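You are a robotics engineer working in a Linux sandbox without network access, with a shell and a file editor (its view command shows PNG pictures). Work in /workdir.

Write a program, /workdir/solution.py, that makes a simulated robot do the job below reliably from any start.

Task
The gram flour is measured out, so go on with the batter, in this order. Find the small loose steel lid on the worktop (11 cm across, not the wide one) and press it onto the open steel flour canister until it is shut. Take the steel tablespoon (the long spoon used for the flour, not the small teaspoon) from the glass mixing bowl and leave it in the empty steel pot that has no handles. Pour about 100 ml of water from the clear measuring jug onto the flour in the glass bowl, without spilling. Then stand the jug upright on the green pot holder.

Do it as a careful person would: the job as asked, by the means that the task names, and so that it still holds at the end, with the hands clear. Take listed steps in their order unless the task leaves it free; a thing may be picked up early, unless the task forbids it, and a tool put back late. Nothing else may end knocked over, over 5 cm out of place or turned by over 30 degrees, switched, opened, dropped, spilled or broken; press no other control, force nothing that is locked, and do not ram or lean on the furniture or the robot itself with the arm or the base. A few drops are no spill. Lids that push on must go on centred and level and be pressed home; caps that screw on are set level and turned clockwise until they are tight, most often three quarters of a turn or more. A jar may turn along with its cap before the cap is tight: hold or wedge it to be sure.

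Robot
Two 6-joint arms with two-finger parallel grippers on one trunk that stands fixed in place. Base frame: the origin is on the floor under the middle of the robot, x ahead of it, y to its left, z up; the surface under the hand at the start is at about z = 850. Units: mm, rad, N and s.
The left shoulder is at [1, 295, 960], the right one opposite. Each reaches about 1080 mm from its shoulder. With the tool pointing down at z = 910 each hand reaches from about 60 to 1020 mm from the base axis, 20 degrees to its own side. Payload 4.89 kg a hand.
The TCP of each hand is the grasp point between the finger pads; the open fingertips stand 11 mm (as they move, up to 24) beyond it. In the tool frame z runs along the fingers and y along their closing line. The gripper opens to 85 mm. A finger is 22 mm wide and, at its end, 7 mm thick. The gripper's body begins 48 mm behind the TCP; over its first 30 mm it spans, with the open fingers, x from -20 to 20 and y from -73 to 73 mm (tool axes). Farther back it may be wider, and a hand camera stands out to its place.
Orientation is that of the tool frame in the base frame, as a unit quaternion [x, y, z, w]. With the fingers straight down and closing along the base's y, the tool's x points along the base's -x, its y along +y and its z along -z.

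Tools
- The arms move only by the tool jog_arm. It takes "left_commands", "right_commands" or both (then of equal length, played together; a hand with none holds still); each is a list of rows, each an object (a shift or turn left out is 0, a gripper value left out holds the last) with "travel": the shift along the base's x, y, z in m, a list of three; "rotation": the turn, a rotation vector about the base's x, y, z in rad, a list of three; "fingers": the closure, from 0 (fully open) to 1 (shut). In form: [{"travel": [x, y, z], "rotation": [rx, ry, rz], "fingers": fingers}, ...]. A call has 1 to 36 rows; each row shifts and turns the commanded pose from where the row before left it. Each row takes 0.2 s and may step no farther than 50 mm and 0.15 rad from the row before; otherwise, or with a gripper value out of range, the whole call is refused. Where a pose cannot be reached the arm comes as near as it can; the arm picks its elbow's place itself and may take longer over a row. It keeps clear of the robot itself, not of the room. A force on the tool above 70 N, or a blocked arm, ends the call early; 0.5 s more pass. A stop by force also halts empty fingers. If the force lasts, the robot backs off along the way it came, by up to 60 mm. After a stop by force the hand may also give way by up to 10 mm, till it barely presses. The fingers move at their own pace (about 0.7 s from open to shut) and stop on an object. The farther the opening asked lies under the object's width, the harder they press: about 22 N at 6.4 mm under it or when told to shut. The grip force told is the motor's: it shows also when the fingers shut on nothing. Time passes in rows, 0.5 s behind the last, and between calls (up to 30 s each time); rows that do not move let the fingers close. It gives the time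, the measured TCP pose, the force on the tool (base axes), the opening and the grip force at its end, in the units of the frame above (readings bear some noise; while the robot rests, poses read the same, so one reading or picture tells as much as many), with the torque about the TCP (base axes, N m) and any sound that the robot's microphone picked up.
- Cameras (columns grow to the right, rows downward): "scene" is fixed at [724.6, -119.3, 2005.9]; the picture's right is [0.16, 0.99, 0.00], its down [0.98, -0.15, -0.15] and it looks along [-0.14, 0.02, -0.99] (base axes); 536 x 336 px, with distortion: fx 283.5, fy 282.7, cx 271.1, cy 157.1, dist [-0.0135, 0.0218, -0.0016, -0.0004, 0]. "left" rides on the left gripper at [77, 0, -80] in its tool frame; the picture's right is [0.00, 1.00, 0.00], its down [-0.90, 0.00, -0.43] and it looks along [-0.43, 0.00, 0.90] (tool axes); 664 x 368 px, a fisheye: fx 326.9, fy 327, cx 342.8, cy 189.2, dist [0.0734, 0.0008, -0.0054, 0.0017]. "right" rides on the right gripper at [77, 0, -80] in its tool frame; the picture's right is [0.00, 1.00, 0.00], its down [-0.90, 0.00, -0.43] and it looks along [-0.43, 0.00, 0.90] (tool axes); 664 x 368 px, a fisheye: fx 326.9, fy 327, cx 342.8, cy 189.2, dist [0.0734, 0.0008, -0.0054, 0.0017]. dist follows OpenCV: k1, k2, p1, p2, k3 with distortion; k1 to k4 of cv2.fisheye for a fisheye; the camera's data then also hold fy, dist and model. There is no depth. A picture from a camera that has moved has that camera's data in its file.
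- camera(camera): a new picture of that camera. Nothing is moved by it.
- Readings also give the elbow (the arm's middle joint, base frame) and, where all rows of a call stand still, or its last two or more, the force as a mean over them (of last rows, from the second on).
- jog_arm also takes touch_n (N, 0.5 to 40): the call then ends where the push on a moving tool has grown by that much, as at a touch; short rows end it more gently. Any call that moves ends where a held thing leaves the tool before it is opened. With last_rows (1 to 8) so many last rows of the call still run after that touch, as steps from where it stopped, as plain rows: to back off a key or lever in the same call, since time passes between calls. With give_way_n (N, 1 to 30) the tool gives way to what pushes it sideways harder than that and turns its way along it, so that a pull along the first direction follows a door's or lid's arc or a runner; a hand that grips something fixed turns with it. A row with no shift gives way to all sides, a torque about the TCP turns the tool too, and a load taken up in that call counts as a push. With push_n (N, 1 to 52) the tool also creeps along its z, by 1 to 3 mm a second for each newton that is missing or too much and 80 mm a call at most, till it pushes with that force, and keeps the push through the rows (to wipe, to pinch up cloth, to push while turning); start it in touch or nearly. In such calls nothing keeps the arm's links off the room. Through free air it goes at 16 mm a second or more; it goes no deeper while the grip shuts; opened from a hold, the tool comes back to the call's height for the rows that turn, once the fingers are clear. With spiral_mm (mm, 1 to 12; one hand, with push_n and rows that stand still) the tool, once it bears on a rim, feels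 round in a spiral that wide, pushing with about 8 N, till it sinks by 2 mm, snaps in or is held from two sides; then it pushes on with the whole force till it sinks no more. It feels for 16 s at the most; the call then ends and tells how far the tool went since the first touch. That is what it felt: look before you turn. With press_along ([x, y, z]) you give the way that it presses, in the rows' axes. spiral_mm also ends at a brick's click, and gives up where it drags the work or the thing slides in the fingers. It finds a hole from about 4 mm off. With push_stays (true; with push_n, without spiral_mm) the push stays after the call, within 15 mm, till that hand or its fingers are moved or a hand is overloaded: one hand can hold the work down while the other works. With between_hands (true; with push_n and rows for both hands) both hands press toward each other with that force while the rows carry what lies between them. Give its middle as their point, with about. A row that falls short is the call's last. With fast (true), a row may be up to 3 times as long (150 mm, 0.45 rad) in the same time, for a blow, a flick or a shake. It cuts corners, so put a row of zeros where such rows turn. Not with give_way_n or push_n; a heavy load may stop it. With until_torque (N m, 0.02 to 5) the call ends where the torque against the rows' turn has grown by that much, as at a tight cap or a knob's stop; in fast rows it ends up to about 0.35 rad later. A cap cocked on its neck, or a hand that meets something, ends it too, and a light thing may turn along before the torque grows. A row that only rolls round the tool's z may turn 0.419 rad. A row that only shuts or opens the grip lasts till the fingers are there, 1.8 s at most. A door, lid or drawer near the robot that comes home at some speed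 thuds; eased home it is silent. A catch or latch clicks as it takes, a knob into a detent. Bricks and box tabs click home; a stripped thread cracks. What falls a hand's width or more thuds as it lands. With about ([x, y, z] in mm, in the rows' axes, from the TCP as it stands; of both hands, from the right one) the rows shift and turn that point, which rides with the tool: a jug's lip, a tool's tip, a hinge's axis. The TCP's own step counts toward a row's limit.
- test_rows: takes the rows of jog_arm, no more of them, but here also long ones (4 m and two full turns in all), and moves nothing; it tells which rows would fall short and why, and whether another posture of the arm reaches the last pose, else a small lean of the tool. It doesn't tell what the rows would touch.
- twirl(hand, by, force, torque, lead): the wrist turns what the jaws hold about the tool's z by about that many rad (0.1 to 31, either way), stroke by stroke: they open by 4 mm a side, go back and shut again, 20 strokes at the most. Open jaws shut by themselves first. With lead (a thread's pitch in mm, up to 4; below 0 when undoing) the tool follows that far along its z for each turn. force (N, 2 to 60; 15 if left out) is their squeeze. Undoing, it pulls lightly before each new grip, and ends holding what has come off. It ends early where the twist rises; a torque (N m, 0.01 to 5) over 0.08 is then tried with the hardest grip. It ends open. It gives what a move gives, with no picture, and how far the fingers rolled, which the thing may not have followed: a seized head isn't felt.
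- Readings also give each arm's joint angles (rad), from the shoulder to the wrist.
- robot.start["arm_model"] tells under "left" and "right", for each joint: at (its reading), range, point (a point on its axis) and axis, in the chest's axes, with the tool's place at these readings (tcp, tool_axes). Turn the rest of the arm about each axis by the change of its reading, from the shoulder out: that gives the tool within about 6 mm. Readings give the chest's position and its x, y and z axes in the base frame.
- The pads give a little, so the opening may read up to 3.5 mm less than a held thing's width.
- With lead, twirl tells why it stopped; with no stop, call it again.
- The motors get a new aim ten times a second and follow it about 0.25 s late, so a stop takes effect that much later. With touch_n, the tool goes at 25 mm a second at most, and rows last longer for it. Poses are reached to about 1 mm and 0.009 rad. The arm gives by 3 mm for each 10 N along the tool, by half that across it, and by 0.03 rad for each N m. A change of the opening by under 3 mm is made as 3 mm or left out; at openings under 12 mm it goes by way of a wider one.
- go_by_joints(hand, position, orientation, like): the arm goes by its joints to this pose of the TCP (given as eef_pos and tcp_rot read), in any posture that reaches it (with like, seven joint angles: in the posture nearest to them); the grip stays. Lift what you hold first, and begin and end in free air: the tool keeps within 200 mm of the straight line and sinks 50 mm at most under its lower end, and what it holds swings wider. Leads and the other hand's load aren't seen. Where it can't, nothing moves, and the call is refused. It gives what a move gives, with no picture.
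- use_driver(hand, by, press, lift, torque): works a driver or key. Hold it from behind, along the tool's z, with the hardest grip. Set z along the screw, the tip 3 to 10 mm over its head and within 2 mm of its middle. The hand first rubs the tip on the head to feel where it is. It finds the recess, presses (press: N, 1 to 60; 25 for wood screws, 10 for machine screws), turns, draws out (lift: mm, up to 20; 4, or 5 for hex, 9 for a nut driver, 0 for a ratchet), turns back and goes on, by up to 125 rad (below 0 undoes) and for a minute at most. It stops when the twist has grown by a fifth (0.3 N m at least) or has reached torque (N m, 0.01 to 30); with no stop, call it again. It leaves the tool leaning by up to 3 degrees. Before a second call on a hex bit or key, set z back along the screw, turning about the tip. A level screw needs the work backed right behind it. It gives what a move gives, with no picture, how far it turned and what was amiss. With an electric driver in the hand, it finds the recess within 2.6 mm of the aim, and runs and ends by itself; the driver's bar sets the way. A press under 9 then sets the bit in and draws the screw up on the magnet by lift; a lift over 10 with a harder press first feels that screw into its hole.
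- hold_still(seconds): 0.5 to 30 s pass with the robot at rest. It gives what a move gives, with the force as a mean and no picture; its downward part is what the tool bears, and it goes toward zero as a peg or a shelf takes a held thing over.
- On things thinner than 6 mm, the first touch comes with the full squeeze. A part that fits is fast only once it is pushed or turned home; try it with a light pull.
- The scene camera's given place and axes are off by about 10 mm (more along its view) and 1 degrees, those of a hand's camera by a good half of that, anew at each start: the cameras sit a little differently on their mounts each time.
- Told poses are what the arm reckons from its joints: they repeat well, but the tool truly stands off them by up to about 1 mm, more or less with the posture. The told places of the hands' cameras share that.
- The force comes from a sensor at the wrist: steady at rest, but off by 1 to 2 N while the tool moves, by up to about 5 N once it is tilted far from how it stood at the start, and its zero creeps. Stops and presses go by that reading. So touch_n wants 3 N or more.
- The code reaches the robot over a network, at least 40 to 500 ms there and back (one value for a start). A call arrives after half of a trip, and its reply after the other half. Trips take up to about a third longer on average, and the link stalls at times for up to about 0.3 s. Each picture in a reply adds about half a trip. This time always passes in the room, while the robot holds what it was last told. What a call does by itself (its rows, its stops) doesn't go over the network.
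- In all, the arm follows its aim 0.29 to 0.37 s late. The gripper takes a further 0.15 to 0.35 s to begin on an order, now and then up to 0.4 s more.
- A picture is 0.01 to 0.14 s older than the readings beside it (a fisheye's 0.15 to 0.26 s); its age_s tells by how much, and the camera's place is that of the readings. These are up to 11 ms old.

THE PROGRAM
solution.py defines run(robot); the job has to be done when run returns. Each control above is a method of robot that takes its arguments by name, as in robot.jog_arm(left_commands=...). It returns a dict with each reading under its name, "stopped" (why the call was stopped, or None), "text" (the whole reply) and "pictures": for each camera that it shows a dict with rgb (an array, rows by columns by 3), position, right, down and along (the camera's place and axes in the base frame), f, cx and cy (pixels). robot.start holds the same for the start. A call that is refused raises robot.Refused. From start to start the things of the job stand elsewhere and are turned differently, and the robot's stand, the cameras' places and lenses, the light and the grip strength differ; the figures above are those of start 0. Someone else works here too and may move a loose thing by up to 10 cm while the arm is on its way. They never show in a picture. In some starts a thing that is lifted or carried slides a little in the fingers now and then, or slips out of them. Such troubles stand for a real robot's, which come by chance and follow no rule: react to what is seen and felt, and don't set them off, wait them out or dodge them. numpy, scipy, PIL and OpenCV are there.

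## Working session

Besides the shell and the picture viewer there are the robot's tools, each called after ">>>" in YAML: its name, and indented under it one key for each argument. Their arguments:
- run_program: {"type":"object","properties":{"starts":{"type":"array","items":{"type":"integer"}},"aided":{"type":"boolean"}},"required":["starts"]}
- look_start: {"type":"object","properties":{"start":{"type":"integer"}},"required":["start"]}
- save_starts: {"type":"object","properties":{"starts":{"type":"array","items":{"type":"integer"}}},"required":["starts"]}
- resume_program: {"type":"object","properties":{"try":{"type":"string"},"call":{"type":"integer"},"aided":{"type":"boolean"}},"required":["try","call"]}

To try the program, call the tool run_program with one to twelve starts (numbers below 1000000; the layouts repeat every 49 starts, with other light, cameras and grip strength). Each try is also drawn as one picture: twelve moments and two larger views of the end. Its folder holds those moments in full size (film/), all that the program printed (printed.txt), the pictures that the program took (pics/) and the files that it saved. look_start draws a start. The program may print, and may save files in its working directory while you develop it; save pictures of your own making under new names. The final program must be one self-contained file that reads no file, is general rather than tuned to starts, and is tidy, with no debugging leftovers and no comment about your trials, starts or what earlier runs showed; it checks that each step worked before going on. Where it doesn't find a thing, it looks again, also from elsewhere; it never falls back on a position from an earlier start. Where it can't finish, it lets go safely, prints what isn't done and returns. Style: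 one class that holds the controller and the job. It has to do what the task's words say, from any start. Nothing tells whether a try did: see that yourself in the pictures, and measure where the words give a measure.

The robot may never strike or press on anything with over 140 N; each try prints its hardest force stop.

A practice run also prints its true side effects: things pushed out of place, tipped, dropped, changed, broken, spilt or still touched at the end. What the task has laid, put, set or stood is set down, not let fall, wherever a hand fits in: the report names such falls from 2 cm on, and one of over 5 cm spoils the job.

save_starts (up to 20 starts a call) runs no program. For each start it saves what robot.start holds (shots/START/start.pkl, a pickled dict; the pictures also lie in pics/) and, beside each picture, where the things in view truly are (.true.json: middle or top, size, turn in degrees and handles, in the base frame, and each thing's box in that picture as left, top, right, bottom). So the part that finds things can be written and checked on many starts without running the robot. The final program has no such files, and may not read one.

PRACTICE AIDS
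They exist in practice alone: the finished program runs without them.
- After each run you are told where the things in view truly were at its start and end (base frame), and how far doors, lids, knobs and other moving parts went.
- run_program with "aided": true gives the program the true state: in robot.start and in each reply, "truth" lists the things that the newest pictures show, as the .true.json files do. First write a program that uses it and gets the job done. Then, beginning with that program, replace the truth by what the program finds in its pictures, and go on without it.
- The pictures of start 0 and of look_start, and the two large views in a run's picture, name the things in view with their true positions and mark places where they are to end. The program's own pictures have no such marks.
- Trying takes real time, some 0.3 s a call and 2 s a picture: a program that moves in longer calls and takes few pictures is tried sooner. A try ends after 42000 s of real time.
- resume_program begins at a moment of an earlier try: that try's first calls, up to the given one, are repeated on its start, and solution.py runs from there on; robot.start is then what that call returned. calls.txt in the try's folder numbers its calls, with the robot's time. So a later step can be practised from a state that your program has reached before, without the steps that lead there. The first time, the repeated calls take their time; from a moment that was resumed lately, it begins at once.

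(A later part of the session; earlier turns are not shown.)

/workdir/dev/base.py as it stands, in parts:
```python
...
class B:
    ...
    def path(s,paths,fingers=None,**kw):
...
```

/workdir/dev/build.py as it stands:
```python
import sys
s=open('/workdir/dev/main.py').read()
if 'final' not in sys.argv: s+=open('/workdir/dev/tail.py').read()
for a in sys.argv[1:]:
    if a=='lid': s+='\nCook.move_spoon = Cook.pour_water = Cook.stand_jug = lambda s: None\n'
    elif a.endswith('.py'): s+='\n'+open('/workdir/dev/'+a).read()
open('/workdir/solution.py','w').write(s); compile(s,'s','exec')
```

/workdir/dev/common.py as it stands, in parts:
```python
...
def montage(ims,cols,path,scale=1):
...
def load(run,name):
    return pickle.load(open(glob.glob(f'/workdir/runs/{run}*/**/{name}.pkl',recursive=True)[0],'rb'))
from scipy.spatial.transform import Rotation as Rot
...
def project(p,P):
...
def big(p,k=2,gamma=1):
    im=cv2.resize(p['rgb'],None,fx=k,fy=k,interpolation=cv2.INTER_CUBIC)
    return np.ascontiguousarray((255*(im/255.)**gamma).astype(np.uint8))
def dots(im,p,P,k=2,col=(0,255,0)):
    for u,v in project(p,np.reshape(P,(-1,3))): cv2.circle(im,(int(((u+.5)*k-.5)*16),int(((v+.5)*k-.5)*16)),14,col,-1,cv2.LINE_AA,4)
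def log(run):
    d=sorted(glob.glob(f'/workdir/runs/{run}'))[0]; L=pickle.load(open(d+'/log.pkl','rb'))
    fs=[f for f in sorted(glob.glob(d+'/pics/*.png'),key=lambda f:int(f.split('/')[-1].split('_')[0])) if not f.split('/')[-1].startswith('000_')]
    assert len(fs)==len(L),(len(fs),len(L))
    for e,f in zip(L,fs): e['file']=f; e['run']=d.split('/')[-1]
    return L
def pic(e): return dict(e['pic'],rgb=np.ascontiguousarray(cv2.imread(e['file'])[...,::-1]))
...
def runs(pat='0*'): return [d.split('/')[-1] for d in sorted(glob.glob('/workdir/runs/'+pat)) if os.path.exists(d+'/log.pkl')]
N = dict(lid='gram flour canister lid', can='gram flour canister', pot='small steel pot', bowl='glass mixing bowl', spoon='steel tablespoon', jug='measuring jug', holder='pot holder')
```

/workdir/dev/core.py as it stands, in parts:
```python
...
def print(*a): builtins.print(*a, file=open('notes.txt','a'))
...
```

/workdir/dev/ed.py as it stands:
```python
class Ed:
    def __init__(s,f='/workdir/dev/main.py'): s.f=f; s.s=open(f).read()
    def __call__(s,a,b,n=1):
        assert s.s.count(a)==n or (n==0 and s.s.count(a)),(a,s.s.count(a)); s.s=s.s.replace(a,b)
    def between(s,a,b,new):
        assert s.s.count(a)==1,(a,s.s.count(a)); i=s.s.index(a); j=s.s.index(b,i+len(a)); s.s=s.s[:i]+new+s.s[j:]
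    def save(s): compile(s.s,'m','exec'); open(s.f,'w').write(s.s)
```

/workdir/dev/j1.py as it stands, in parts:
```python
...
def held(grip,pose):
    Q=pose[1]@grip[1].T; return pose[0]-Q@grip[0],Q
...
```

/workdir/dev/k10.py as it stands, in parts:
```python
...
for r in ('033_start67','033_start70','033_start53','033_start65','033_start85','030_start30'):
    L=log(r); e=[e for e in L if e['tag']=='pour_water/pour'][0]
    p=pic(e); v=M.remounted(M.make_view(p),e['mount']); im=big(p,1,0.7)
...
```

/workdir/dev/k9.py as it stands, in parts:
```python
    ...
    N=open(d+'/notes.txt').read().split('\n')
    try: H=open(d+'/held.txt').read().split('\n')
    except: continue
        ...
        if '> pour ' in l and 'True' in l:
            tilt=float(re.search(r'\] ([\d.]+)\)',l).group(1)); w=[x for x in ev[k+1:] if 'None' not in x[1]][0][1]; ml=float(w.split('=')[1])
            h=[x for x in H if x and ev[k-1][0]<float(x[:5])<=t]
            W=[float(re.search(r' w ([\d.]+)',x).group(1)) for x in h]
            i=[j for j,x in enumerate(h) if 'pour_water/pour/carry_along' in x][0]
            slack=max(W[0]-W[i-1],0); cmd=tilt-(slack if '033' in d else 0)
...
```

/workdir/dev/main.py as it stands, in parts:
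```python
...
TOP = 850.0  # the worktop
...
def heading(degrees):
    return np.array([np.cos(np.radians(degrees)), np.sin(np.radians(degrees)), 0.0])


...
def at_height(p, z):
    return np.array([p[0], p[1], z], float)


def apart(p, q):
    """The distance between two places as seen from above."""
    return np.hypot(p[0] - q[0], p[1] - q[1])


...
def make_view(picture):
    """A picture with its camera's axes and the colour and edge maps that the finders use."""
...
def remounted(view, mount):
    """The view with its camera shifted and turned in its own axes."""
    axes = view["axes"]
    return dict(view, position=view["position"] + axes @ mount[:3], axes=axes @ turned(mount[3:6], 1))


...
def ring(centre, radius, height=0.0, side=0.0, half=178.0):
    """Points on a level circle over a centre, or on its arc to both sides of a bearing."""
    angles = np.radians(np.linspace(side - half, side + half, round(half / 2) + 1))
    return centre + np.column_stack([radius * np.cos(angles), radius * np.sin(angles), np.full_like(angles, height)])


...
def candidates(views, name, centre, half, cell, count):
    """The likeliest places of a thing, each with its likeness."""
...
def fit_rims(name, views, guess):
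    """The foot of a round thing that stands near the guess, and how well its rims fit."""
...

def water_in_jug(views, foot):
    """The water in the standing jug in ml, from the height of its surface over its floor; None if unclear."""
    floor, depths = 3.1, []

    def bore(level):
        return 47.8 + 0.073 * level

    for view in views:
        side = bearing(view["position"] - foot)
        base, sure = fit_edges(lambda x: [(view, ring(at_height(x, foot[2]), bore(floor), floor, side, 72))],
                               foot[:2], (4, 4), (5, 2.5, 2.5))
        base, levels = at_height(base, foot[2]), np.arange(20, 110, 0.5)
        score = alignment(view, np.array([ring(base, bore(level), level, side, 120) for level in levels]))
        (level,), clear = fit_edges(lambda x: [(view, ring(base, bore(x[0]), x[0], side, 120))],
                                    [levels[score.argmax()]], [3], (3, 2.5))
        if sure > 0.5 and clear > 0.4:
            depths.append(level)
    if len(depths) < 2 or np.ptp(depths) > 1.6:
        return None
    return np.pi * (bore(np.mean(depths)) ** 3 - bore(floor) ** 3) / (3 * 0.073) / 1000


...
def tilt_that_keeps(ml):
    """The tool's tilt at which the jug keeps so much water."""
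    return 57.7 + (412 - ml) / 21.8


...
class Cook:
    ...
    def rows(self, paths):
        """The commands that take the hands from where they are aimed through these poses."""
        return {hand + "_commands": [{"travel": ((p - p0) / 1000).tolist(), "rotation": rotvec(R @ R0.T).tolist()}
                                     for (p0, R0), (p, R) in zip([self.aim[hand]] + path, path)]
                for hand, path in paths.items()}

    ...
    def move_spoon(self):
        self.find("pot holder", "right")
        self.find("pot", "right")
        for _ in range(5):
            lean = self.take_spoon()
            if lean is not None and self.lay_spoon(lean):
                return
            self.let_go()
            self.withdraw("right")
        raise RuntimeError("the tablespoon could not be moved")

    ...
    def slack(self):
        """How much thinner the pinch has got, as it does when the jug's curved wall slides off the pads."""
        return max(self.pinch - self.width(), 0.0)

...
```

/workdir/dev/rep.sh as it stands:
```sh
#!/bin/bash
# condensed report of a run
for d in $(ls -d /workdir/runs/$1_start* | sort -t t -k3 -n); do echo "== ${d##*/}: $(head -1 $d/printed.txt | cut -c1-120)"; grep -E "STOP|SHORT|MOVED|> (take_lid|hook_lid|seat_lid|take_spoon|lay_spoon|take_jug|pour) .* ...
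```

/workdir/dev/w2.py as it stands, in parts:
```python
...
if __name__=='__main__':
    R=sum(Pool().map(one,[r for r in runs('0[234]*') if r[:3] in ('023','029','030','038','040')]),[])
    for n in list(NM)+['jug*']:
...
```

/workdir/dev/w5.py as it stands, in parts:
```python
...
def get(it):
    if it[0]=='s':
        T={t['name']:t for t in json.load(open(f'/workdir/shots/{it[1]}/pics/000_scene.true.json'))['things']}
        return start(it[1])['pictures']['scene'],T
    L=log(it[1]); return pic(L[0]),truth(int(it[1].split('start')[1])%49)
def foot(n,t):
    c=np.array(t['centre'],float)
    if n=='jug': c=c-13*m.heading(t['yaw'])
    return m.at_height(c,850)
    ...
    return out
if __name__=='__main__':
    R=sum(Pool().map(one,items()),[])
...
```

```bash
cd /workdir/dev; cat > w6.py <<'EOF'
from w5 import *
ims=[]
for it in [('r','033_start61'),('s',1008),('s',1014),('r','040_start468'),('r','023_start31'),('r','041_start502')]:
    p,T=get(it); v=m.make_view(p); im=big(p,1,0.8); g=foot('jug',T[N['jug']])
    dots(im,p,m.ring(g,90,0)[::3],1,(255,0,0)); ims.append(im)
    rgb=p['rgb'].reshape(-1,3).astype(float); b=rgb[rgb.mean(1)>np.percentile(rgb.mean(1),90)].mean(0)
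    u=m.project(v,g+45*m.Z).astype(int); print(it,p['position'],b,p['rgb'][u[1]-2:u[1]+3,u[0]-2:u[0]+3].mean((0,1)))
montage(ims,3,'/tmp/a.png')
EOF
python3 w6.py
```

```text
('r', '033_start61') [  55.4  -35.3 2246.6] [211.84 221.53 225.2 ] [121.04 120.4  118.08]
('s', 1008) [ 350.7 -278.2 1910.4] [200.92 220.58 236.21] [133.88 189.24 230.12]
('s', 1014) [ 345.5 -217.4 1936.3] [187.63 215.31 234.07] [76.92 85.2  91.56]
('r', '040_start468') [ 823.6  -37.3 1936.2] [167.45 190.57 203.71] [55.24 68.16 76.44]
('r', '023_start31') [ 121.2  282.4 2278.3] [188.5  207.54 222.37] [62.16 65.68 68.08]
('r', '041_start502') [ 642.4  288.3 2288.8] [158.9  190.19 211.14] [74.04 85.16 93.76]
```

View /tmp/a.png

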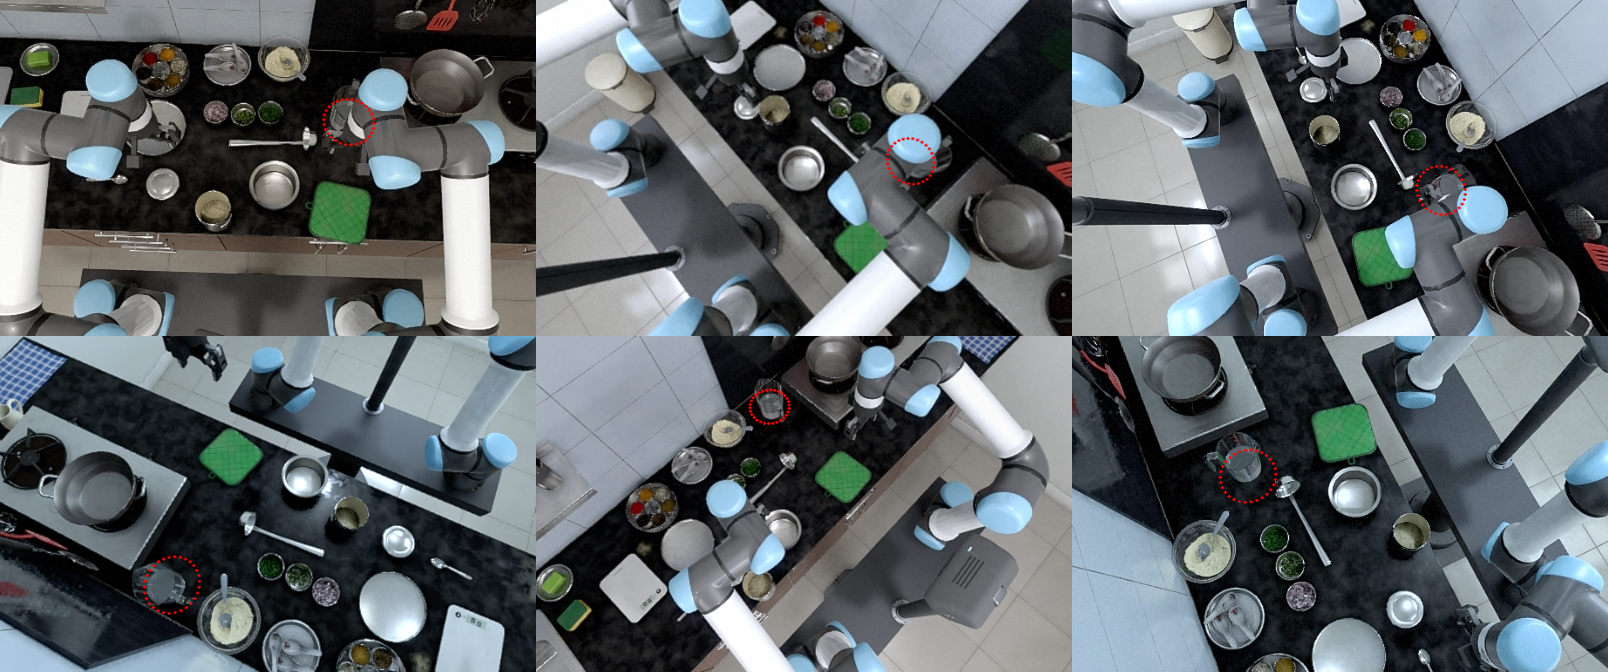

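```bash
cd /workdir/dev; sed -i "s/('023','029','030','038','040')/('023','029','030','038','040','041')/" w2.py; echo BEFORE; python3 w2.py | cut -c1-200; cp main.py /tmp/main_nowb.py
cat > /tmp/e3.py <<'EOF'
import sys; sys.path.insert(0,'/workdir/dev')
from ed import Ed
rep=Ed()
rep('''    red, green, blue = np.moveaxis(rgb, 2, 0)
    white = float(np.clip(np.percentile(rgb.mean(2), 98), 130, 255))
    grey, value = rgb.mean(2) / white, rgb.max(2) + 30
''','''    white = float(np.clip(np.percentile(rgb.mean(2), 98), 130, 255))
    grey = rgb.mean(2) / white
    plain = rgb[(grey > 0.12) & (grey < 0.6)]
    if len(plain):
        rgb /= np.median(plain / plain.mean(1, keepdims=True), axis=0).clip(0.8, 1.2)  # takes out the colour cast
    red, green, blue = np.moveaxis(rgb, 2, 0)
    value = rgb.max(2) + 30
''')
rep.save()
EOF
python3 /tmp/e3.py; echo AFTER; python3 w2.py | cut -c1-200; python3 w5.py
```

```text
BEFORE
lid 70 (1.1, 0.55) median 2.03 0.94
   low score: 023:31 -9.00 q0.00 c1.03; 040:457 1.70 q0.92 c0.89; 029:14 1.80 q0.93 c0.89; 040:486 1.80 q0.93 c0.94
   low qual : 023:31 -9.00 q0.00 c1.03; 040:436 1.97 q0.90 c0.97; 030:32 1.99 q0.91 c1.04; 041:506 1.88 q0.91 c0.93
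   decoys   : 0.69 q0.20; 0.68 q0.20; 0.68 q0.22; 0.68 q0.22; 0.67 q0.24
canister 210 (0.5, 0.6) median 1.22 0.93
   low score: 038:156 0.76 q0.96 c0.92; 041:505 0.85 q0.85 c0.89; 023:21 0.86 q0.90 c0.86; 040:486 0.86 q0.95 c0.79
   low qual : 029:6 0.97 q0.73 c0.95; 023:24 1.04 q0.75 c0.90; 030:11 1.27 q0.75 c1.02; 023:31 1.07 q0.77 c1.00
   decoys   : 0.42 q0.21; 0.42 q0.24; 0.41 q0.09; 0.38 q0.15; 0.38 q0.14
pot 136 (0.75, 0.42) median 2.01 0.97
   low score: 041:486 1.40 q0.95 c0.79; 041:486 1.52 q0.98 c0.79; 040:486 1.53 q0.98 c0.79; 040:457 1.57 q0.95 c0.93
   low qual : 040:445 1.90 q0.93 c1.03; 041:506 1.61 q0.93 c0.91; 030:20 2.05 q0.94 c1.04; 041:502 2.12 q0.94 c1.01
   decoys   : 0.73 q0.23; 0.73 q0.24; 0.69 q0.30; 0.67 q0.23; 0.67 q0.25
bowl 135 (1.3, 0.55) median 2.14 0.82
   low score: 023:29 1.74 q0.83 c1.15; 023:29 1.74 q0.80 c1.16; 023:23 1.79 q0.81 c1.18; 023:23 1.80 q0.79 c1.15
   low qual : 030:36 2.15 q0.66 c0.99; 029:36 2.17 q0.69 c0.98; 038:303 2.10 q0.69 c1.06; 029:6 2.05 q0.70 c0.98
   decoys   : 1.58 q0.27; 1.57 q0.26; 1.56 q0.27; 1.41 q0.32; 1.37 q0.30
jug 67 (0.1, 0.5) median 1.01 0.77
   low score: 023:23 0.54 q0.73 c1.17; 041:486 0.55 q0.80 c0.83; 030:20 0.61 q0.78 c1.13; 030:44 0.68 q0.74 c1.04
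   low qual : 023:27 0.93 q0.63 c1.08; 040:401 0.93 q0.68 c1.07; 040:445 0.75 q0.69 c1.13; 041:401 0.94 q0.70 c1.06
   decoys   : 0.32 q0.25; 0.24 q0.28; 0.24 q0.29; 0.24 q0.31; 0.24 q0.33
pot holder 133 (0.55, 0.0) median 0.97 1.00
   low score: 038:378 0.93 q1.00 c0.99; 038:339 0.93 q1.00 c1.05; 029:2 0.93 q1.00 c1.00; 029:2 0.93 q1.00 c1.00
   low qual : 023:21 0.98 q1.00 c0.91; 023:21 0.98 q1.00 c0.91; 023:22 0.98 q1.00 c0.97; 023:22 0.98 q1.00 c0.97
   decoys   : 0.54 q1.00; 0.54 q1.00; 0.53 q1.00; 0.53 q1.00; 0.53 q1.00
jug* 65 (0.1, 0.5) median 0.78 0.71
   low score: 029:36 0.28 q0.46 c1.01; 023:29 0.54 q0.78 c1.05; 041:501 0.62 q0.83 c1.00; 038:92 0.63 q0.75 c0.96
   low qual : 029:36 0.28 q0.46 c1.01; 038:156 0.76 q0.62 c0.93; 030:20 0.81 q0.64 c1.04; 029:5 0.81 q0.64 c0.99
   decoys   : 0.55 q0.17; 0.40 q0.24; 0.39 q0.21; 0.38 q0.21; 0.38 q0.25
AFTER
lid 70 (1.1, 0.55) median 2.09 0.94
   low score: 023:31 -9.00 q0.00 c1.03; 023:27 1.89 q0.96 c1.07; 041:502 1.91 q0.94 c1.04; 023:23 1.94 q0.96 c1.10
   low qual : 023:31 -9.00 q0.00 c1.03; 040:436 2.12 q0.90 c0.97; 030:32 2.03 q0.91 c1.04; 041:506 2.14 q0.91 c0.93
   decoys   : 0.69 q0.20; 0.69 q0.20; 0.68 q0.22; 0.68 q0.22; 0.67 q0.15
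canister 210 (0.5, 0.6) median 1.20 0.93
   low score: 038:156 0.89 q0.96 c0.92; 029:39 0.90 q0.82 c1.00; 040:468 0.92 q0.95 c1.12; 030:45 0.97 q0.96 c1.05
   low qual : 029:6 1.05 q0.73 c0.95; 023:24 1.21 q0.75 c0.90; 030:11 1.18 q0.75 c1.02; 023:31 1.15 q0.77 c1.00
   decoys   : 0.44 q0.24; 0.38 q0.15; 0.38 q0.15; 0.37 q0.14; 0.36 q0.13
pot 136 (0.75, 0.42) median 2.07 0.97
   low score: 038:339 1.85 q0.95 c1.07; 030:45 1.86 q0.95 c0.97; 040:445 1.87 q0.93 c1.03; 030:46 1.89 q0.95 c0.95
   low qual : 040:445 1.87 q0.93 c1.03; 041:506 1.92 q0.93 c0.91; 030:20 1.98 q0.94 c1.04; 041:502 1.98 q0.94 c1.01
   decoys   : 0.84 q0.27; 0.84 q0.27; 0.84 q0.31; 0.84 q0.28; 0.83 q0.28
bowl 135 (1.3, 0.55) median 2.08 0.82
   low score: 041:505 1.86 q0.71 c0.94; 040:457 1.86 q0.77 c0.96; 041:486 1.88 q0.86 c0.82; 041:505 1.88 q0.77 c0.93
   low qual : 030:36 2.05 q0.66 c0.99; 029:36 2.07 q0.69 c0.98; 038:303 2.04 q0.69 c1.06; 029:6 1.96 q0.70 c0.98
   decoys   : 1.25 q0.37; 1.25 q0.29; 1.25 q0.30; 1.21 q0.25; 1.21 q0.32
jug 67 (0.1, 0.5) median 0.91 0.77
   low score: 030:44 0.53 q0.74 c1.04; 041:504 0.60 q0.79 c0.99; 040:457 0.63 q0.79 c0.96; 030:48 0.65 q0.83 c1.00
   low qual : 023:27 0.99 q0.63 c1.08; 040:401 0.86 q0.68 c1.07; 040:445 1.01 q0.69 c1.13; 041:401 0.86 q0.70 c1.06
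   decoys   : 0.29 q0.25; 0.27 q0.29; 0.26 q0.16; 0.24 q0.29; 0.23 q0.31
pot holder 133 (0.55, 0.0) median 0.98 1.00
   low score: 040:5 0.96 q1.00 c0.99; 029:5 0.96 q1.00 c0.99; 040:5 0.96 q1.00 c0.99; 029:5 0.96 q1.00 c0.99
   low qual : 023:21 0.98 q1.00 c0.91; 023:21 0.98 q1.00 c0.91; 023:22 0.98 q1.00 c0.97; 023:22 0.98 q1.00 c0.97
   decoys   : 0.54 q1.00; 0.54 q1.00; 0.53 q1.00; 0.53 q1.00; 0.53 q1.00
jug* 65 (0.1, 0.5) median 0.73 0.71
   low score: 029:36 0.25 q0.46 c1.01; 023:29 0.55 q0.78 c1.05; 029:6 0.58 q0.74 c0.93; 029:34 0.59 q0.72 c0.91
   low qual : 029:36 0.25 q0.46 c1.01; 023:21 0.61 q0.62 c0.92; 038:156 0.66 q0.62 c0.93; 030:20 0.81 q0.64 c1.04
   decoys   : 0.55 q0.17; 0.39 q0.24; 0.39 q0.21; 0.38 q0.25; 0.38 q0.32
lid r 66 [65  0  0  0  0  0  0  1] 31:7(0.69/1.07)
lid s 69 [66  2  1] 24:2(1.08/1.45) 33:1(1.01/1.37) 1015:1(0.95/1.32)
canister r 67 [66  1] 31:1(0.70/0.71)
canister s 72 [71  0  1] 24:2(0.46/0.58)
pot r 67 [65  2] 31:1(1.17/2.18) 61:1(1.84/2.00)
pot s 72 [68  4] 1002:1(1.56/1.61) 19:1(1.58/1.73) 22:1(1.56/1.77) 1014:1(2.03/2.06)
bowl r 67 [67] 
bowl s 72 [72] 
jug r 67 [66  0  0  0  0  0  0  0  0  1] 61:99(0.00/1.17)
jug s 72 [69  1  0  1  0  0  0  0  0  1] 1008:99(0.00/0.86) 1014:3(0.68/0.79) 48:1(0.95/0.99)
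pot holder r 67 [67] 
pot holder s 72 [72] 
```

```bash
cd /workdir/runs; for s in 486 401 58 501 503; do echo "== $s"; sed -n '/FAKE pot holder/,$p' 041_start$s/notes.txt | grep -E "FAKE|holder|shift|STOP" | cut -c1-130 | head -4; done; for s in 486 401 58 500 501 503 504 505 506; do echo "== $s" $(grep -E "spot .*\(pot\)" 041_start$s/notes.txt | sed -n 3,9p | sed -e 's/.*= //' -e 's/ 850. \]//' -e 's/, 894.*//' | tr '\n' '|'); done; cd ../dev; ./rep.sh 041 4 | grep -E "==|ml:"
```

```text
== 486
  619 FAKE pot holder [40.3 70.2  0. ]
  651   spot #95 (pot holder) = [ 362.8 -317.8  850. ] T[372, -350, 856] y174 t0  
  662 touch stand_jug/shift_jug/touch_down  z 1320.0 971.2 w5.1
  666 touch stand_jug/shift_jug/touch_down  z 1320.0 971.1 w5.1
== 401
  575 FAKE pot holder [-53.1  26.6   0. ]
  608   spot #94 (pot holder) = [ 510.9 -335.4  850. ] T[505, -359, 856] y-177 t0  
  627 > shift_jug #94 ([ 450.9 -321.7  862. ]) = None T[514, -319, 932] y84 t1 w38.1 
  631   spot #95 (pot holder) = [ 500.9 -349.2  850. ] T[504, -360, 856] y-177 t0  
== 58
  575 FAKE pot holder [-58.  53.   0.]
  608   spot #94 (pot holder) = [ 509.5 -327.3  850. ] T[505, -359, 856] y-177 t0  
  627 > shift_jug #94 ([ 444.5 -293.5  862. ]) = None T[512, -312, 932] y82 t1 w38.1 
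  631   spot #95 (pot holder) = [ 498.2 -347.3  850. ] T[504, -359, 856] y-177 t0  
== 501
  628 FAKE pot holder [-73.5 -50.    0. ]
  663   spot #105 (pot holder) = [ 438.5 -276.7  850. ] T[431, -284, 856] y119 t0  
  673 touch stand_jug/shift_jug/touch_down  z 1320.2 974.2 w3.9
  677 touch stand_jug/shift_jug/touch_down  z 1320.2 974.2 w3.9
== 503
  617 FAKE pot holder [ 62.8 -36.3   0. ]
  646   spot #105 (pot holder) = [ 413.8 -302.3  850. ] T[399, -308, 856] y112 t0  
  656 touch stand_jug/shift_jug/touch_down  z 1320.3 971.4 w5.2
  660 touch stand_jug/shift_jug/touch_down  z 1320.3 971.8 w5.2
== 486 [357.6 -79.9 T[361, -79|None T[361, -79|[360.3 -77.5 T[361, -79|[359.9 -78.2 T[361, -80|[358.7 -81.1 T[361, -80|[358.8 -80.9 T[361, -80|
== 401 [496.7 -54.2 T[498, -53|[496.9 -55.5 T[498, -53|[498.6 -50.2 T[498, -53|[497.5 -54.2 T[498, -53|[497.8 -54.3 T[498, -53|
== 58 [494.6 -53.4 T[498, -53|[496. -53. 850.] T[498, -53|[494.3 -49.3 T[498, -53|[496.8 -52.8 T[498, -53|[496.9 -53. T[498, -53|
== 500 [492.2 -44.1 T[493, -42|[492.6 -43.4 T[493, -42|[492. -40.5 T[493, -42|[492.3 -42.4 T[493, -42|[492. -42.5 T[493, -42|
== 501 [459.9 26.3 T[462, 27|[460.3 26.6 T[462, 27|[460.7 27.6 T[461, 26, 895] y17 t1 |[460.6 26.8 T[461, 27|[460.4 26.5 T[461, 27|
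== 503 [362.3 -34.8 T[366, -34|[363. -35.7 T[366, -34|[366.8 -31.6 T[366, -34|[365.3 -36.7 T[366, -34|[364.8 -36.7 T[366, -34|
== 504 [528. -61.1 T[530, -60|[528.1 -61.3 T[530, -60|[526.1 -60.6 T[529, -61, 895] y-90 t1 |[528.2 -61. T[530, -60|[528.1 -60.9 T[530, -60|
== 505 [522.8 -34.5 T[525, -35|[522. -35.8 T[525, -35|[523.7 -32.2 T[525, -35|[523.4 -36.2 T[525, -35|[523.1 -36.1 T[525, -35|
== 506 [445.8 -88.3 T[450, -87|[446.9 -88.8 T[450, -87|[449.2 -85.2 T[450, -87|[448.1 -88.2 T[450, -87|[448. -88.4 T[450, -87|
== 041_start58: Poured about 98 ml.
   ml: 464 464 464 463 463 366 | tilt 59.88F 59.88T | jugs 4
== 041_start401: Poured about 103 ml.
   ml: 402 402 400 399 396 299 | tilt 62.73F 62.73T | jugs 4
== 041_start486: Poured about 101 ml.
   ml: 454 453 457 457 456 353 | tilt 60.35F 60.35T | jugs 4
== 041_start500: Poured about 108 ml.
   ml: 374 373 373 373 372 265 | tilt 64.03F 64.03T | jugs 4
== 041_start501: Poured about 117 ml.
   ml: 356 357 355 355 357 281 239 | tilt 64.85F 64.85F 64.85F | jugs 4
== 041_start502: Stopped: the jug was not found. Not done: pour 100 ml of water onto the flour; stand the jug on the pot holder.
   ml: | tilt | jugs 0
== 041_start503: Poured about 106 ml.
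   ml: 411 412 410 409 408 305 | tilt 62.30F 62.30T | jugs 4
== 041_start504: Poured about 107 ml.
   ml: 410 409 412 411 408 303 | tilt 62.37F 62.37T | jugs 4
== 041_start505: Poured about 96 ml.
   ml: 345 344 343 344 342 249 | tilt 65.33F 65.33T | jugs 4
== 041_start506: Poured about 101 ml.
   ml: 359 357 356 346 345 273 259 | tilt 64.69F 64.69F 64.69F | jugs 4
```

```bash
cd /workdir/dev; cat > w7.py <<'EOF'
from common import *
import main as m, re
def pours(r):
    d='/workdir/runs/'+r; out=[]; last=None
    H=[l for l in open(d+'/held.txt')]
    for l in open(d+'/notes.txt'):
        if 'water_in_jug' in l and 'None' not in l:
            last=float(l.split('=')[1].split()[0])
            if out and out[-1]['after'] is None: out[-1]['after']=last
        if '> take_jug' in l: t0=float(l.split()[0]); w0=float(l.split('w')[-1])
        if '> pour #' in l:
            t1=float(l.split()[0]); rows=[h for h in H if t0<=float(h.split()[0])<=t1 and 'pour/' in h]
            W=[float(re.search(r' w ([\d.]+)',h).group(1)) for h in rows]
            k=[i for i,h in enumerate(rows) if 'pour/carry_along' in h]
            if not k: continue
            k=k[0]; tilt=float(re.search(r'\] ([\d.]+)\)',l).group(1)); slid=w0-W[k-1]>0.25
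            z=[float(re.search(r'\[([^\]]*)\]',h).group(1).split()[2]) for h in rows]
            out.append(dict(run=r,n=int(re.search(r'#(\d+)',l).group(1)),before=last,after=None,tilt=tilt-1.6*slid,W=W[:k+1],w0=w0,z=z[-1],z0=z[0],T=rows[k].split('T')[-1].strip()))
    return [p for p in out if p['after']]
P=[p for r in runs('0[34]*') if r[:3] in ('038','040','041') for p in pours(r)]
for p in P: p['err']=m.tilt_that_keeps(p['after'])-p['tilt']
if __name__=='__main__':
    for p in sorted(P,key=lambda p:p['err']): print(p['run'].replace('_start',':').ljust(8),p['n'],'%3.0f>%3.0f tilt %.1f err %+.1f'%(p['before'],p['after'],p['tilt'],p['err']),'w',*p['W'],'dz %.0f'%(p['z']-p['z0']))
EOF
python3 w7.py
```

```text
038:378  55 467>376 tilt 59.7 err -0.3 w 8.1 8.1 8.1 8.1 8.1 8.1 dz -0
040:445  55 395>305 tilt 62.9 err -0.3 w 8.2 8.2 8.2 8.2 8.2 8.2 dz -0
038:92   55 340>245 tilt 65.6 err -0.2 w 8.2 8.2 8.2 8.2 8.2 8.2 dz -0
038:303  55 449>354 tilt 60.5 err -0.2 w 8.0 8.0 8.0 8.0 8.0 8.0 dz 0
041:505  96 342>249 tilt 65.3 err -0.2 w 8.1 8.1 8.1 8.1 8.1 8.1 dz -0
038:311  55 350>255 tilt 65.0 err -0.2 w 7.9 7.9 7.9 7.9 7.9 7.9 dz 0
038:61   83 412>316 tilt 62.2 err -0.1 w 8.0 8.0 8.0 8.0 8.0 8.0 dz -0
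038:350  55 331>235 tilt 65.9 err -0.1 w 8.0 8.0 8.0 8.0 8.0 8.0 dz 0
041:58   85 463>366 tilt 59.9 err -0.1 w 8.0 8.0 8.0 8.0 8.0 8.0 dz 0
040:413  55 391>292 tilt 63.2 err -0.1 w 7.9 7.9 7.9 7.9 7.9 7.9 dz 0
038:364  55 350>246 tilt 65.3 err -0.0 w 8.1 8.1 8.1 8.1 8.1 8.1 dz 2
040:17   55 347>247 tilt 65.3 err +0.0 w 8.0 8.0 8.0 8.0 8.0 8.0 dz 0
041:486  86 457>354 tilt 60.4 err +0.0 w 8.2 8.2 8.2 8.2 8.2 8.2 dz 0
040:468  57 441>345 tilt 60.7 err +0.0 w 8.0 8.0 8.0 8.0 8.0 8.0 dz 0
040:436  55 362>262 tilt 64.5 err +0.1 w 8.0 8.0 8.0 8.0 8.0 8.0 dz -0
041:401  85 396>299 tilt 62.7 err +0.1 w 8.1 8.1 8.1 8.1 8.1 8.1 dz 0
040:479  55 354>251 tilt 64.9 err +0.2 w 7.9 7.9 7.9 7.9 7.9 7.9 dz 0
038:65   55 388>281 tilt 63.4 err +0.3 w 7.9 7.9 7.9 7.9 7.9 7.9 dz 0
038:97   55 407>303 tilt 62.4 err +0.3 w 7.9 7.9 7.9 7.9 7.9 7.9 dz -0
041:503  96 408>305 tilt 62.3 err +0.3 w 8.1 8.1 8.1 8.1 8.1 8.1 dz 0
041:504  85 409>303 tilt 62.4 err +0.3 w 8.1 8.1 8.1 8.1 8.1 8.1 dz -0
040:401  72 398>296 tilt 62.7 err +0.3 w 8.1 8.1 8.1 8.1 8.1 8.1 dz -0
041:500  85 373>266 tilt 64.0 err +0.4 w 8.0 8.0 8.0 8.0 8.0 8.0 dz 0
040:457  55 381>271 tilt 63.8 err +0.4 w 8.0 8.0 8.0 8.0 8.0 8.0 dz 0
041:501  85 357>281 tilt 63.2 err +0.4 w 8.4 8.1 8.1 8.1 8.1 8.1 dz 3
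038:327  87 286>262 tilt 64.1 err +0.5 w 8.0 8.0 8.0 8.0 8.0 8.0 dz -0
040:499  55 409>300 tilt 62.4 err +0.5 w 7.9 7.9 7.9 7.9 7.9 7.9 dz 0
038:339  55 431>317 tilt 61.6 err +0.5 w 8.9 8.9 8.9 8.9 8.9 8.9 dz 0
040:5    63 380>265 tilt 63.7 err +0.7 w 7.9 7.9 7.7 7.7 7.7 7.7 dz 2
038:327  64 369>289 tilt 62.5 err +0.8 w 8.0 7.7 7.7 7.7 7.7 7.7 dz 2
041:506  84 346>273 tilt 63.1 err +1.0 w 8.0 8.0 7.2 7.2 7.2 7.2 dz 4
040:422  55 418>322 tilt 60.4 err +1.4 w 8.0 8.0 7.0 6.7 6.7 6.7 dz 8
038:156  55 380>283 tilt 62.1 err +1.5 w 8.1 8.1 7.3 7.3 7.3 7.3 dz 5
041:506  93 273>259 tilt 63.1 err +1.6 w 8.0 8.0 7.2 7.2 7.2 7.2 dz 2
041:501  94 281>239 tilt 63.2 err +2.4 w 8.1 6.9 6.9 6.9 6.9 6.9 dz 6
```

```bash
cd /workdir/dev; grep -n "tilt -=\|slack()" ../runs/033_start65/solution.py ../runs/030_start36/solution.py | grep tilt; grep -h "return 5.*21.8" ../runs/033_start65/solution.py ../runs/030_start36/solution.py; python3 - <<'EOF'
from w7 import *
for r in runs('03[03]*'):
    try: Q=pours(r)
    except Exception as e: continue
    for p in Q:
        sl=p['w0']-p['W'][-2]; t=p['tilt']+1.6*(sl>0.25)
        if p['w0']-p['W'][-1]>0.1 or abs(m.tilt_that_keeps(p['after'])-t)>0.6 and r[:3]=='033': print(r,'%3.0f>%3.0f asked %.1f raw err %+.1f'%(p['before'],p['after'],t,m.tilt_that_keeps(p['after'])-t),'w',*p['W'],'dz %.0f'%(p['z']-p['z0']))
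EOF
```

```text
../runs/033_start65/solution.py:1168:            tilt -= self.slack()  # a jug that has slid hangs steeper
../runs/030_start36/solution.py:1159:            tilt -= 0.5 * self.slack()  # a jug that has slid hangs steeper
    return 57.7 + (412 - ml) / 21.8
    return 58 + (412 - ml) / 21.8
030_start30 357>230 asked 65.0 raw err +1.0 w 8.0 6.7 6.7 6.7 6.7 6.7 dz 11
030_start36 443>333 asked 61.0 raw err +0.3 w 8.1 8.1 7.3 7.3 7.3 7.3 dz 13
030_start37 361>253 asked 64.8 raw err +0.2 w 8.0 8.0 8.0 8.0 7.0 7.0 dz 2
033_start53 440>332 asked 60.9 raw err +0.5 w 8.0 8.0 6.8 6.8 6.8 6.8 dz 6
033_start65 388>259 asked 63.4 raw err +1.3 w 7.9 7.9 7.3 7.3 7.3 7.3 dz 9
033_start85 471>369 asked 59.6 raw err +0.0 w 8.1 8.1 7.5 7.5 7.5 7.5 dz 3
033_start89 392>283 asked 63.1 raw err +0.5 w 8.0 8.0 8.0 8.0 8.0 7.2 dz 5
```

```bash
cd /workdir/dev; cat > /tmp/e4.py <<'EOF'
import sys; sys.path.insert(0,'/workdir/dev')
from ed import Ed
rep=Ed()
rep('''        slid = self.slack() > 0.25
        if tipped:
            tilt -= 1.6 if slid else 0  # a jug that has slid may hang steeper by that much
''','''        slid = self.slack() > 0.15
        if tipped:
            tilt -= 0.45 + 1.5 * self.slack() if slid else 0  # a jug that has slid may hang steeper by that much
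''')
rep('''        """Finds a thing where it was last seen, or else where the scene camera suggests."""''',
    '''        """Finds a thing where it was last seen, or else where the scene camera suggests, or else all over."""''')
rep('''480, 3.0, 4 + attempt)]
''','''480, 3.0, 4 + attempt)]
            if attempt:
                guesses += [np.array([x, y, TOP]) for y in range(-280, 400, 200) for x in (450, 660, 870)]
''')
rep.save()
EOF
python3 /tmp/e4.py; cat > w8.py <<'EOF'
import sys; sys.path.insert(0,'/workdir/dev')
from common import *
import main as m
from multiprocessing import Pool
cv2.setNumThreads(1)
def one(r):
    try: L=log(r)
    except Exception: return []
    out=[]
    for i,e in enumerate(L):
        if not e['truth']: continue
        V=lambda e: m.remounted(m.make_view(pic(e)),e['mount'])
        if e['tag']=='pour_water/pour':
            t=m.at_height(e['truth'][N['bowl']]['centre'],850); s,c=m.candidates([V(e)],'bowl',t,120,1.25,1)[0]
            out.append(('bowl',r,i,m.apart(c,t),s))
        if e['tag'].endswith('lay_spoon') or 'lay_spoon/glance' in e['tag']:
            t=m.at_height(e['truth'][N['pot']]['centre'],850); v=V(e); s,c=m.candidates([v],'pot',t,140,1.25,1)[0]
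            n='pot '+e['cam']; c,q=m.fit_rims('pot',[v],c); out.append((n,r,i,m.apart(c,t),s)); out.append((n+' q',r,i,m.apart(c,t),q))
        if e['tag'].endswith('aim_lid') and e['cam']=='left':
            t=np.array(L[i+1]['truth'][N['can']]['centre'],float); s,c=m.candidates([V(e),V(L[i+1])],'canister',m.at_height(t,850),140,1.25,1)[0]
            out.append(('can',r,i,m.apart(c,t),s))
        if 'shift_jug/glance' in e['tag']:
            h=e['truth'][N['holder']]; t=m.at_height(h['centre'],850)+12.5*m.heading(h['yaw']-90); s,c=m.candidates([V(e)],'pot holder',t,140,1.25,1)[0]
            out.append(('holder',r,i,m.apart(c,t),s))
    return out
if __name__=='__main__':
    R=sum(Pool().map(one,[r for r in runs('0[234]*') if r[:3] in ('029','030','038','040','041')]),[])
    f=lambda x:'%s#%d e%.0f s%.2f'%(x[1].replace('_start',':'),*x[2:])
    for n in sorted({x[0] for x in R}):
        S=[x for x in R if x[0]==n]; print(n,len(S),'median err %.1f score %.2f'%(np.median([x[3] for x in S]),np.median([x[4] for x in S])))
        print('  err ',*[f(x)+';' for x in sorted(S,key=lambda x:-x[3])[:4]]); print('  low ',*[f(x)+';' for x in sorted(S,key=lambda x:x[4])[:4]])
EOF
python3 w8.py
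```

```text
bowl 70 median err 5.2 score 1.73
  err  041:401#70 e76 s1.14; 041:503#81 e20 s1.64; 030:30#56 e15 s1.78; 041:501#94 e15 s1.76;
  low  041:500#70 e12 s1.11; 041:504#70 e1 s1.12; 041:401#70 e76 s1.14; 041:486#71 e4 s1.29;
can 79 median err 1.2 score 1.21
  err  030:48#27 e146 s0.07; 041:501#27 e3 s0.95; 041:501#29 e3 s1.24; 041:506#27 e3 s0.80;
  low  030:48#27 e146 s0.07; 041:505#27 e1 s0.78; 041:503#27 e1 s0.79; 041:506#27 e3 s0.80;
holder 32 median err 8.6 score 0.94
  err  041:486#95 e22 s0.79; 041:58#94 e21 s0.79; 041:500#94 e20 s0.84; 040:445#64 e13 s0.96;
  low  041:486#95 e22 s0.79; 041:58#94 e21 s0.79; 041:500#94 e20 s0.84; 041:401#94 e13 s0.87;
pot left 11 median err 2.6 score 1.71
  err  041:58#45 e5 s1.80; 041:502#45 e4 s1.77; 041:505#56 e3 s1.71; 041:504#45 e3 s1.67;
  low  041:506#45 e2 s1.59; 041:504#45 e3 s1.67; 041:401#45 e3 s1.68; 041:486#46 e2 s1.70;
pot left q 11 median err 2.6 score 0.90
  err  041:58#45 e5 s0.90; 041:502#45 e4 s0.90; 041:505#56 e3 s0.92; 041:504#45 e3 s0.80;
  low  041:504#45 e3 s0.80; 041:506#45 e2 s0.83; 041:401#45 e3 s0.85; 041:486#46 e2 s0.86;
pot right 71 median err 2.5 score 1.45
  err  041:506#43 e4 s1.08; 040:17#36 e4 s1.37; 030:37#37 e4 s1.35; 029:39#37 e4 s1.46;
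  low  041:506#43 e4 s1.08; 041:503#54 e4 s1.11; 040:486#39 e4 s1.16; 041:486#44 e4 s1.19;
pot right q 71 median err 2.5 score 0.65
  err  041:506#43 e4 s0.52; 040:17#36 e4 s0.70; 030:37#37 e4 s0.60; 029:39#37 e4 s0.65;
  low  041:503#54 e4 s0.50; 041:506#43 e4 s0.52; 038:61#64 e3 s0.53; 038:364#36 e3 s0.56;
```

```bash
cd /workdir/dev; python3 build.py; cp main.py main_042.py
```

```text
(no output)
```

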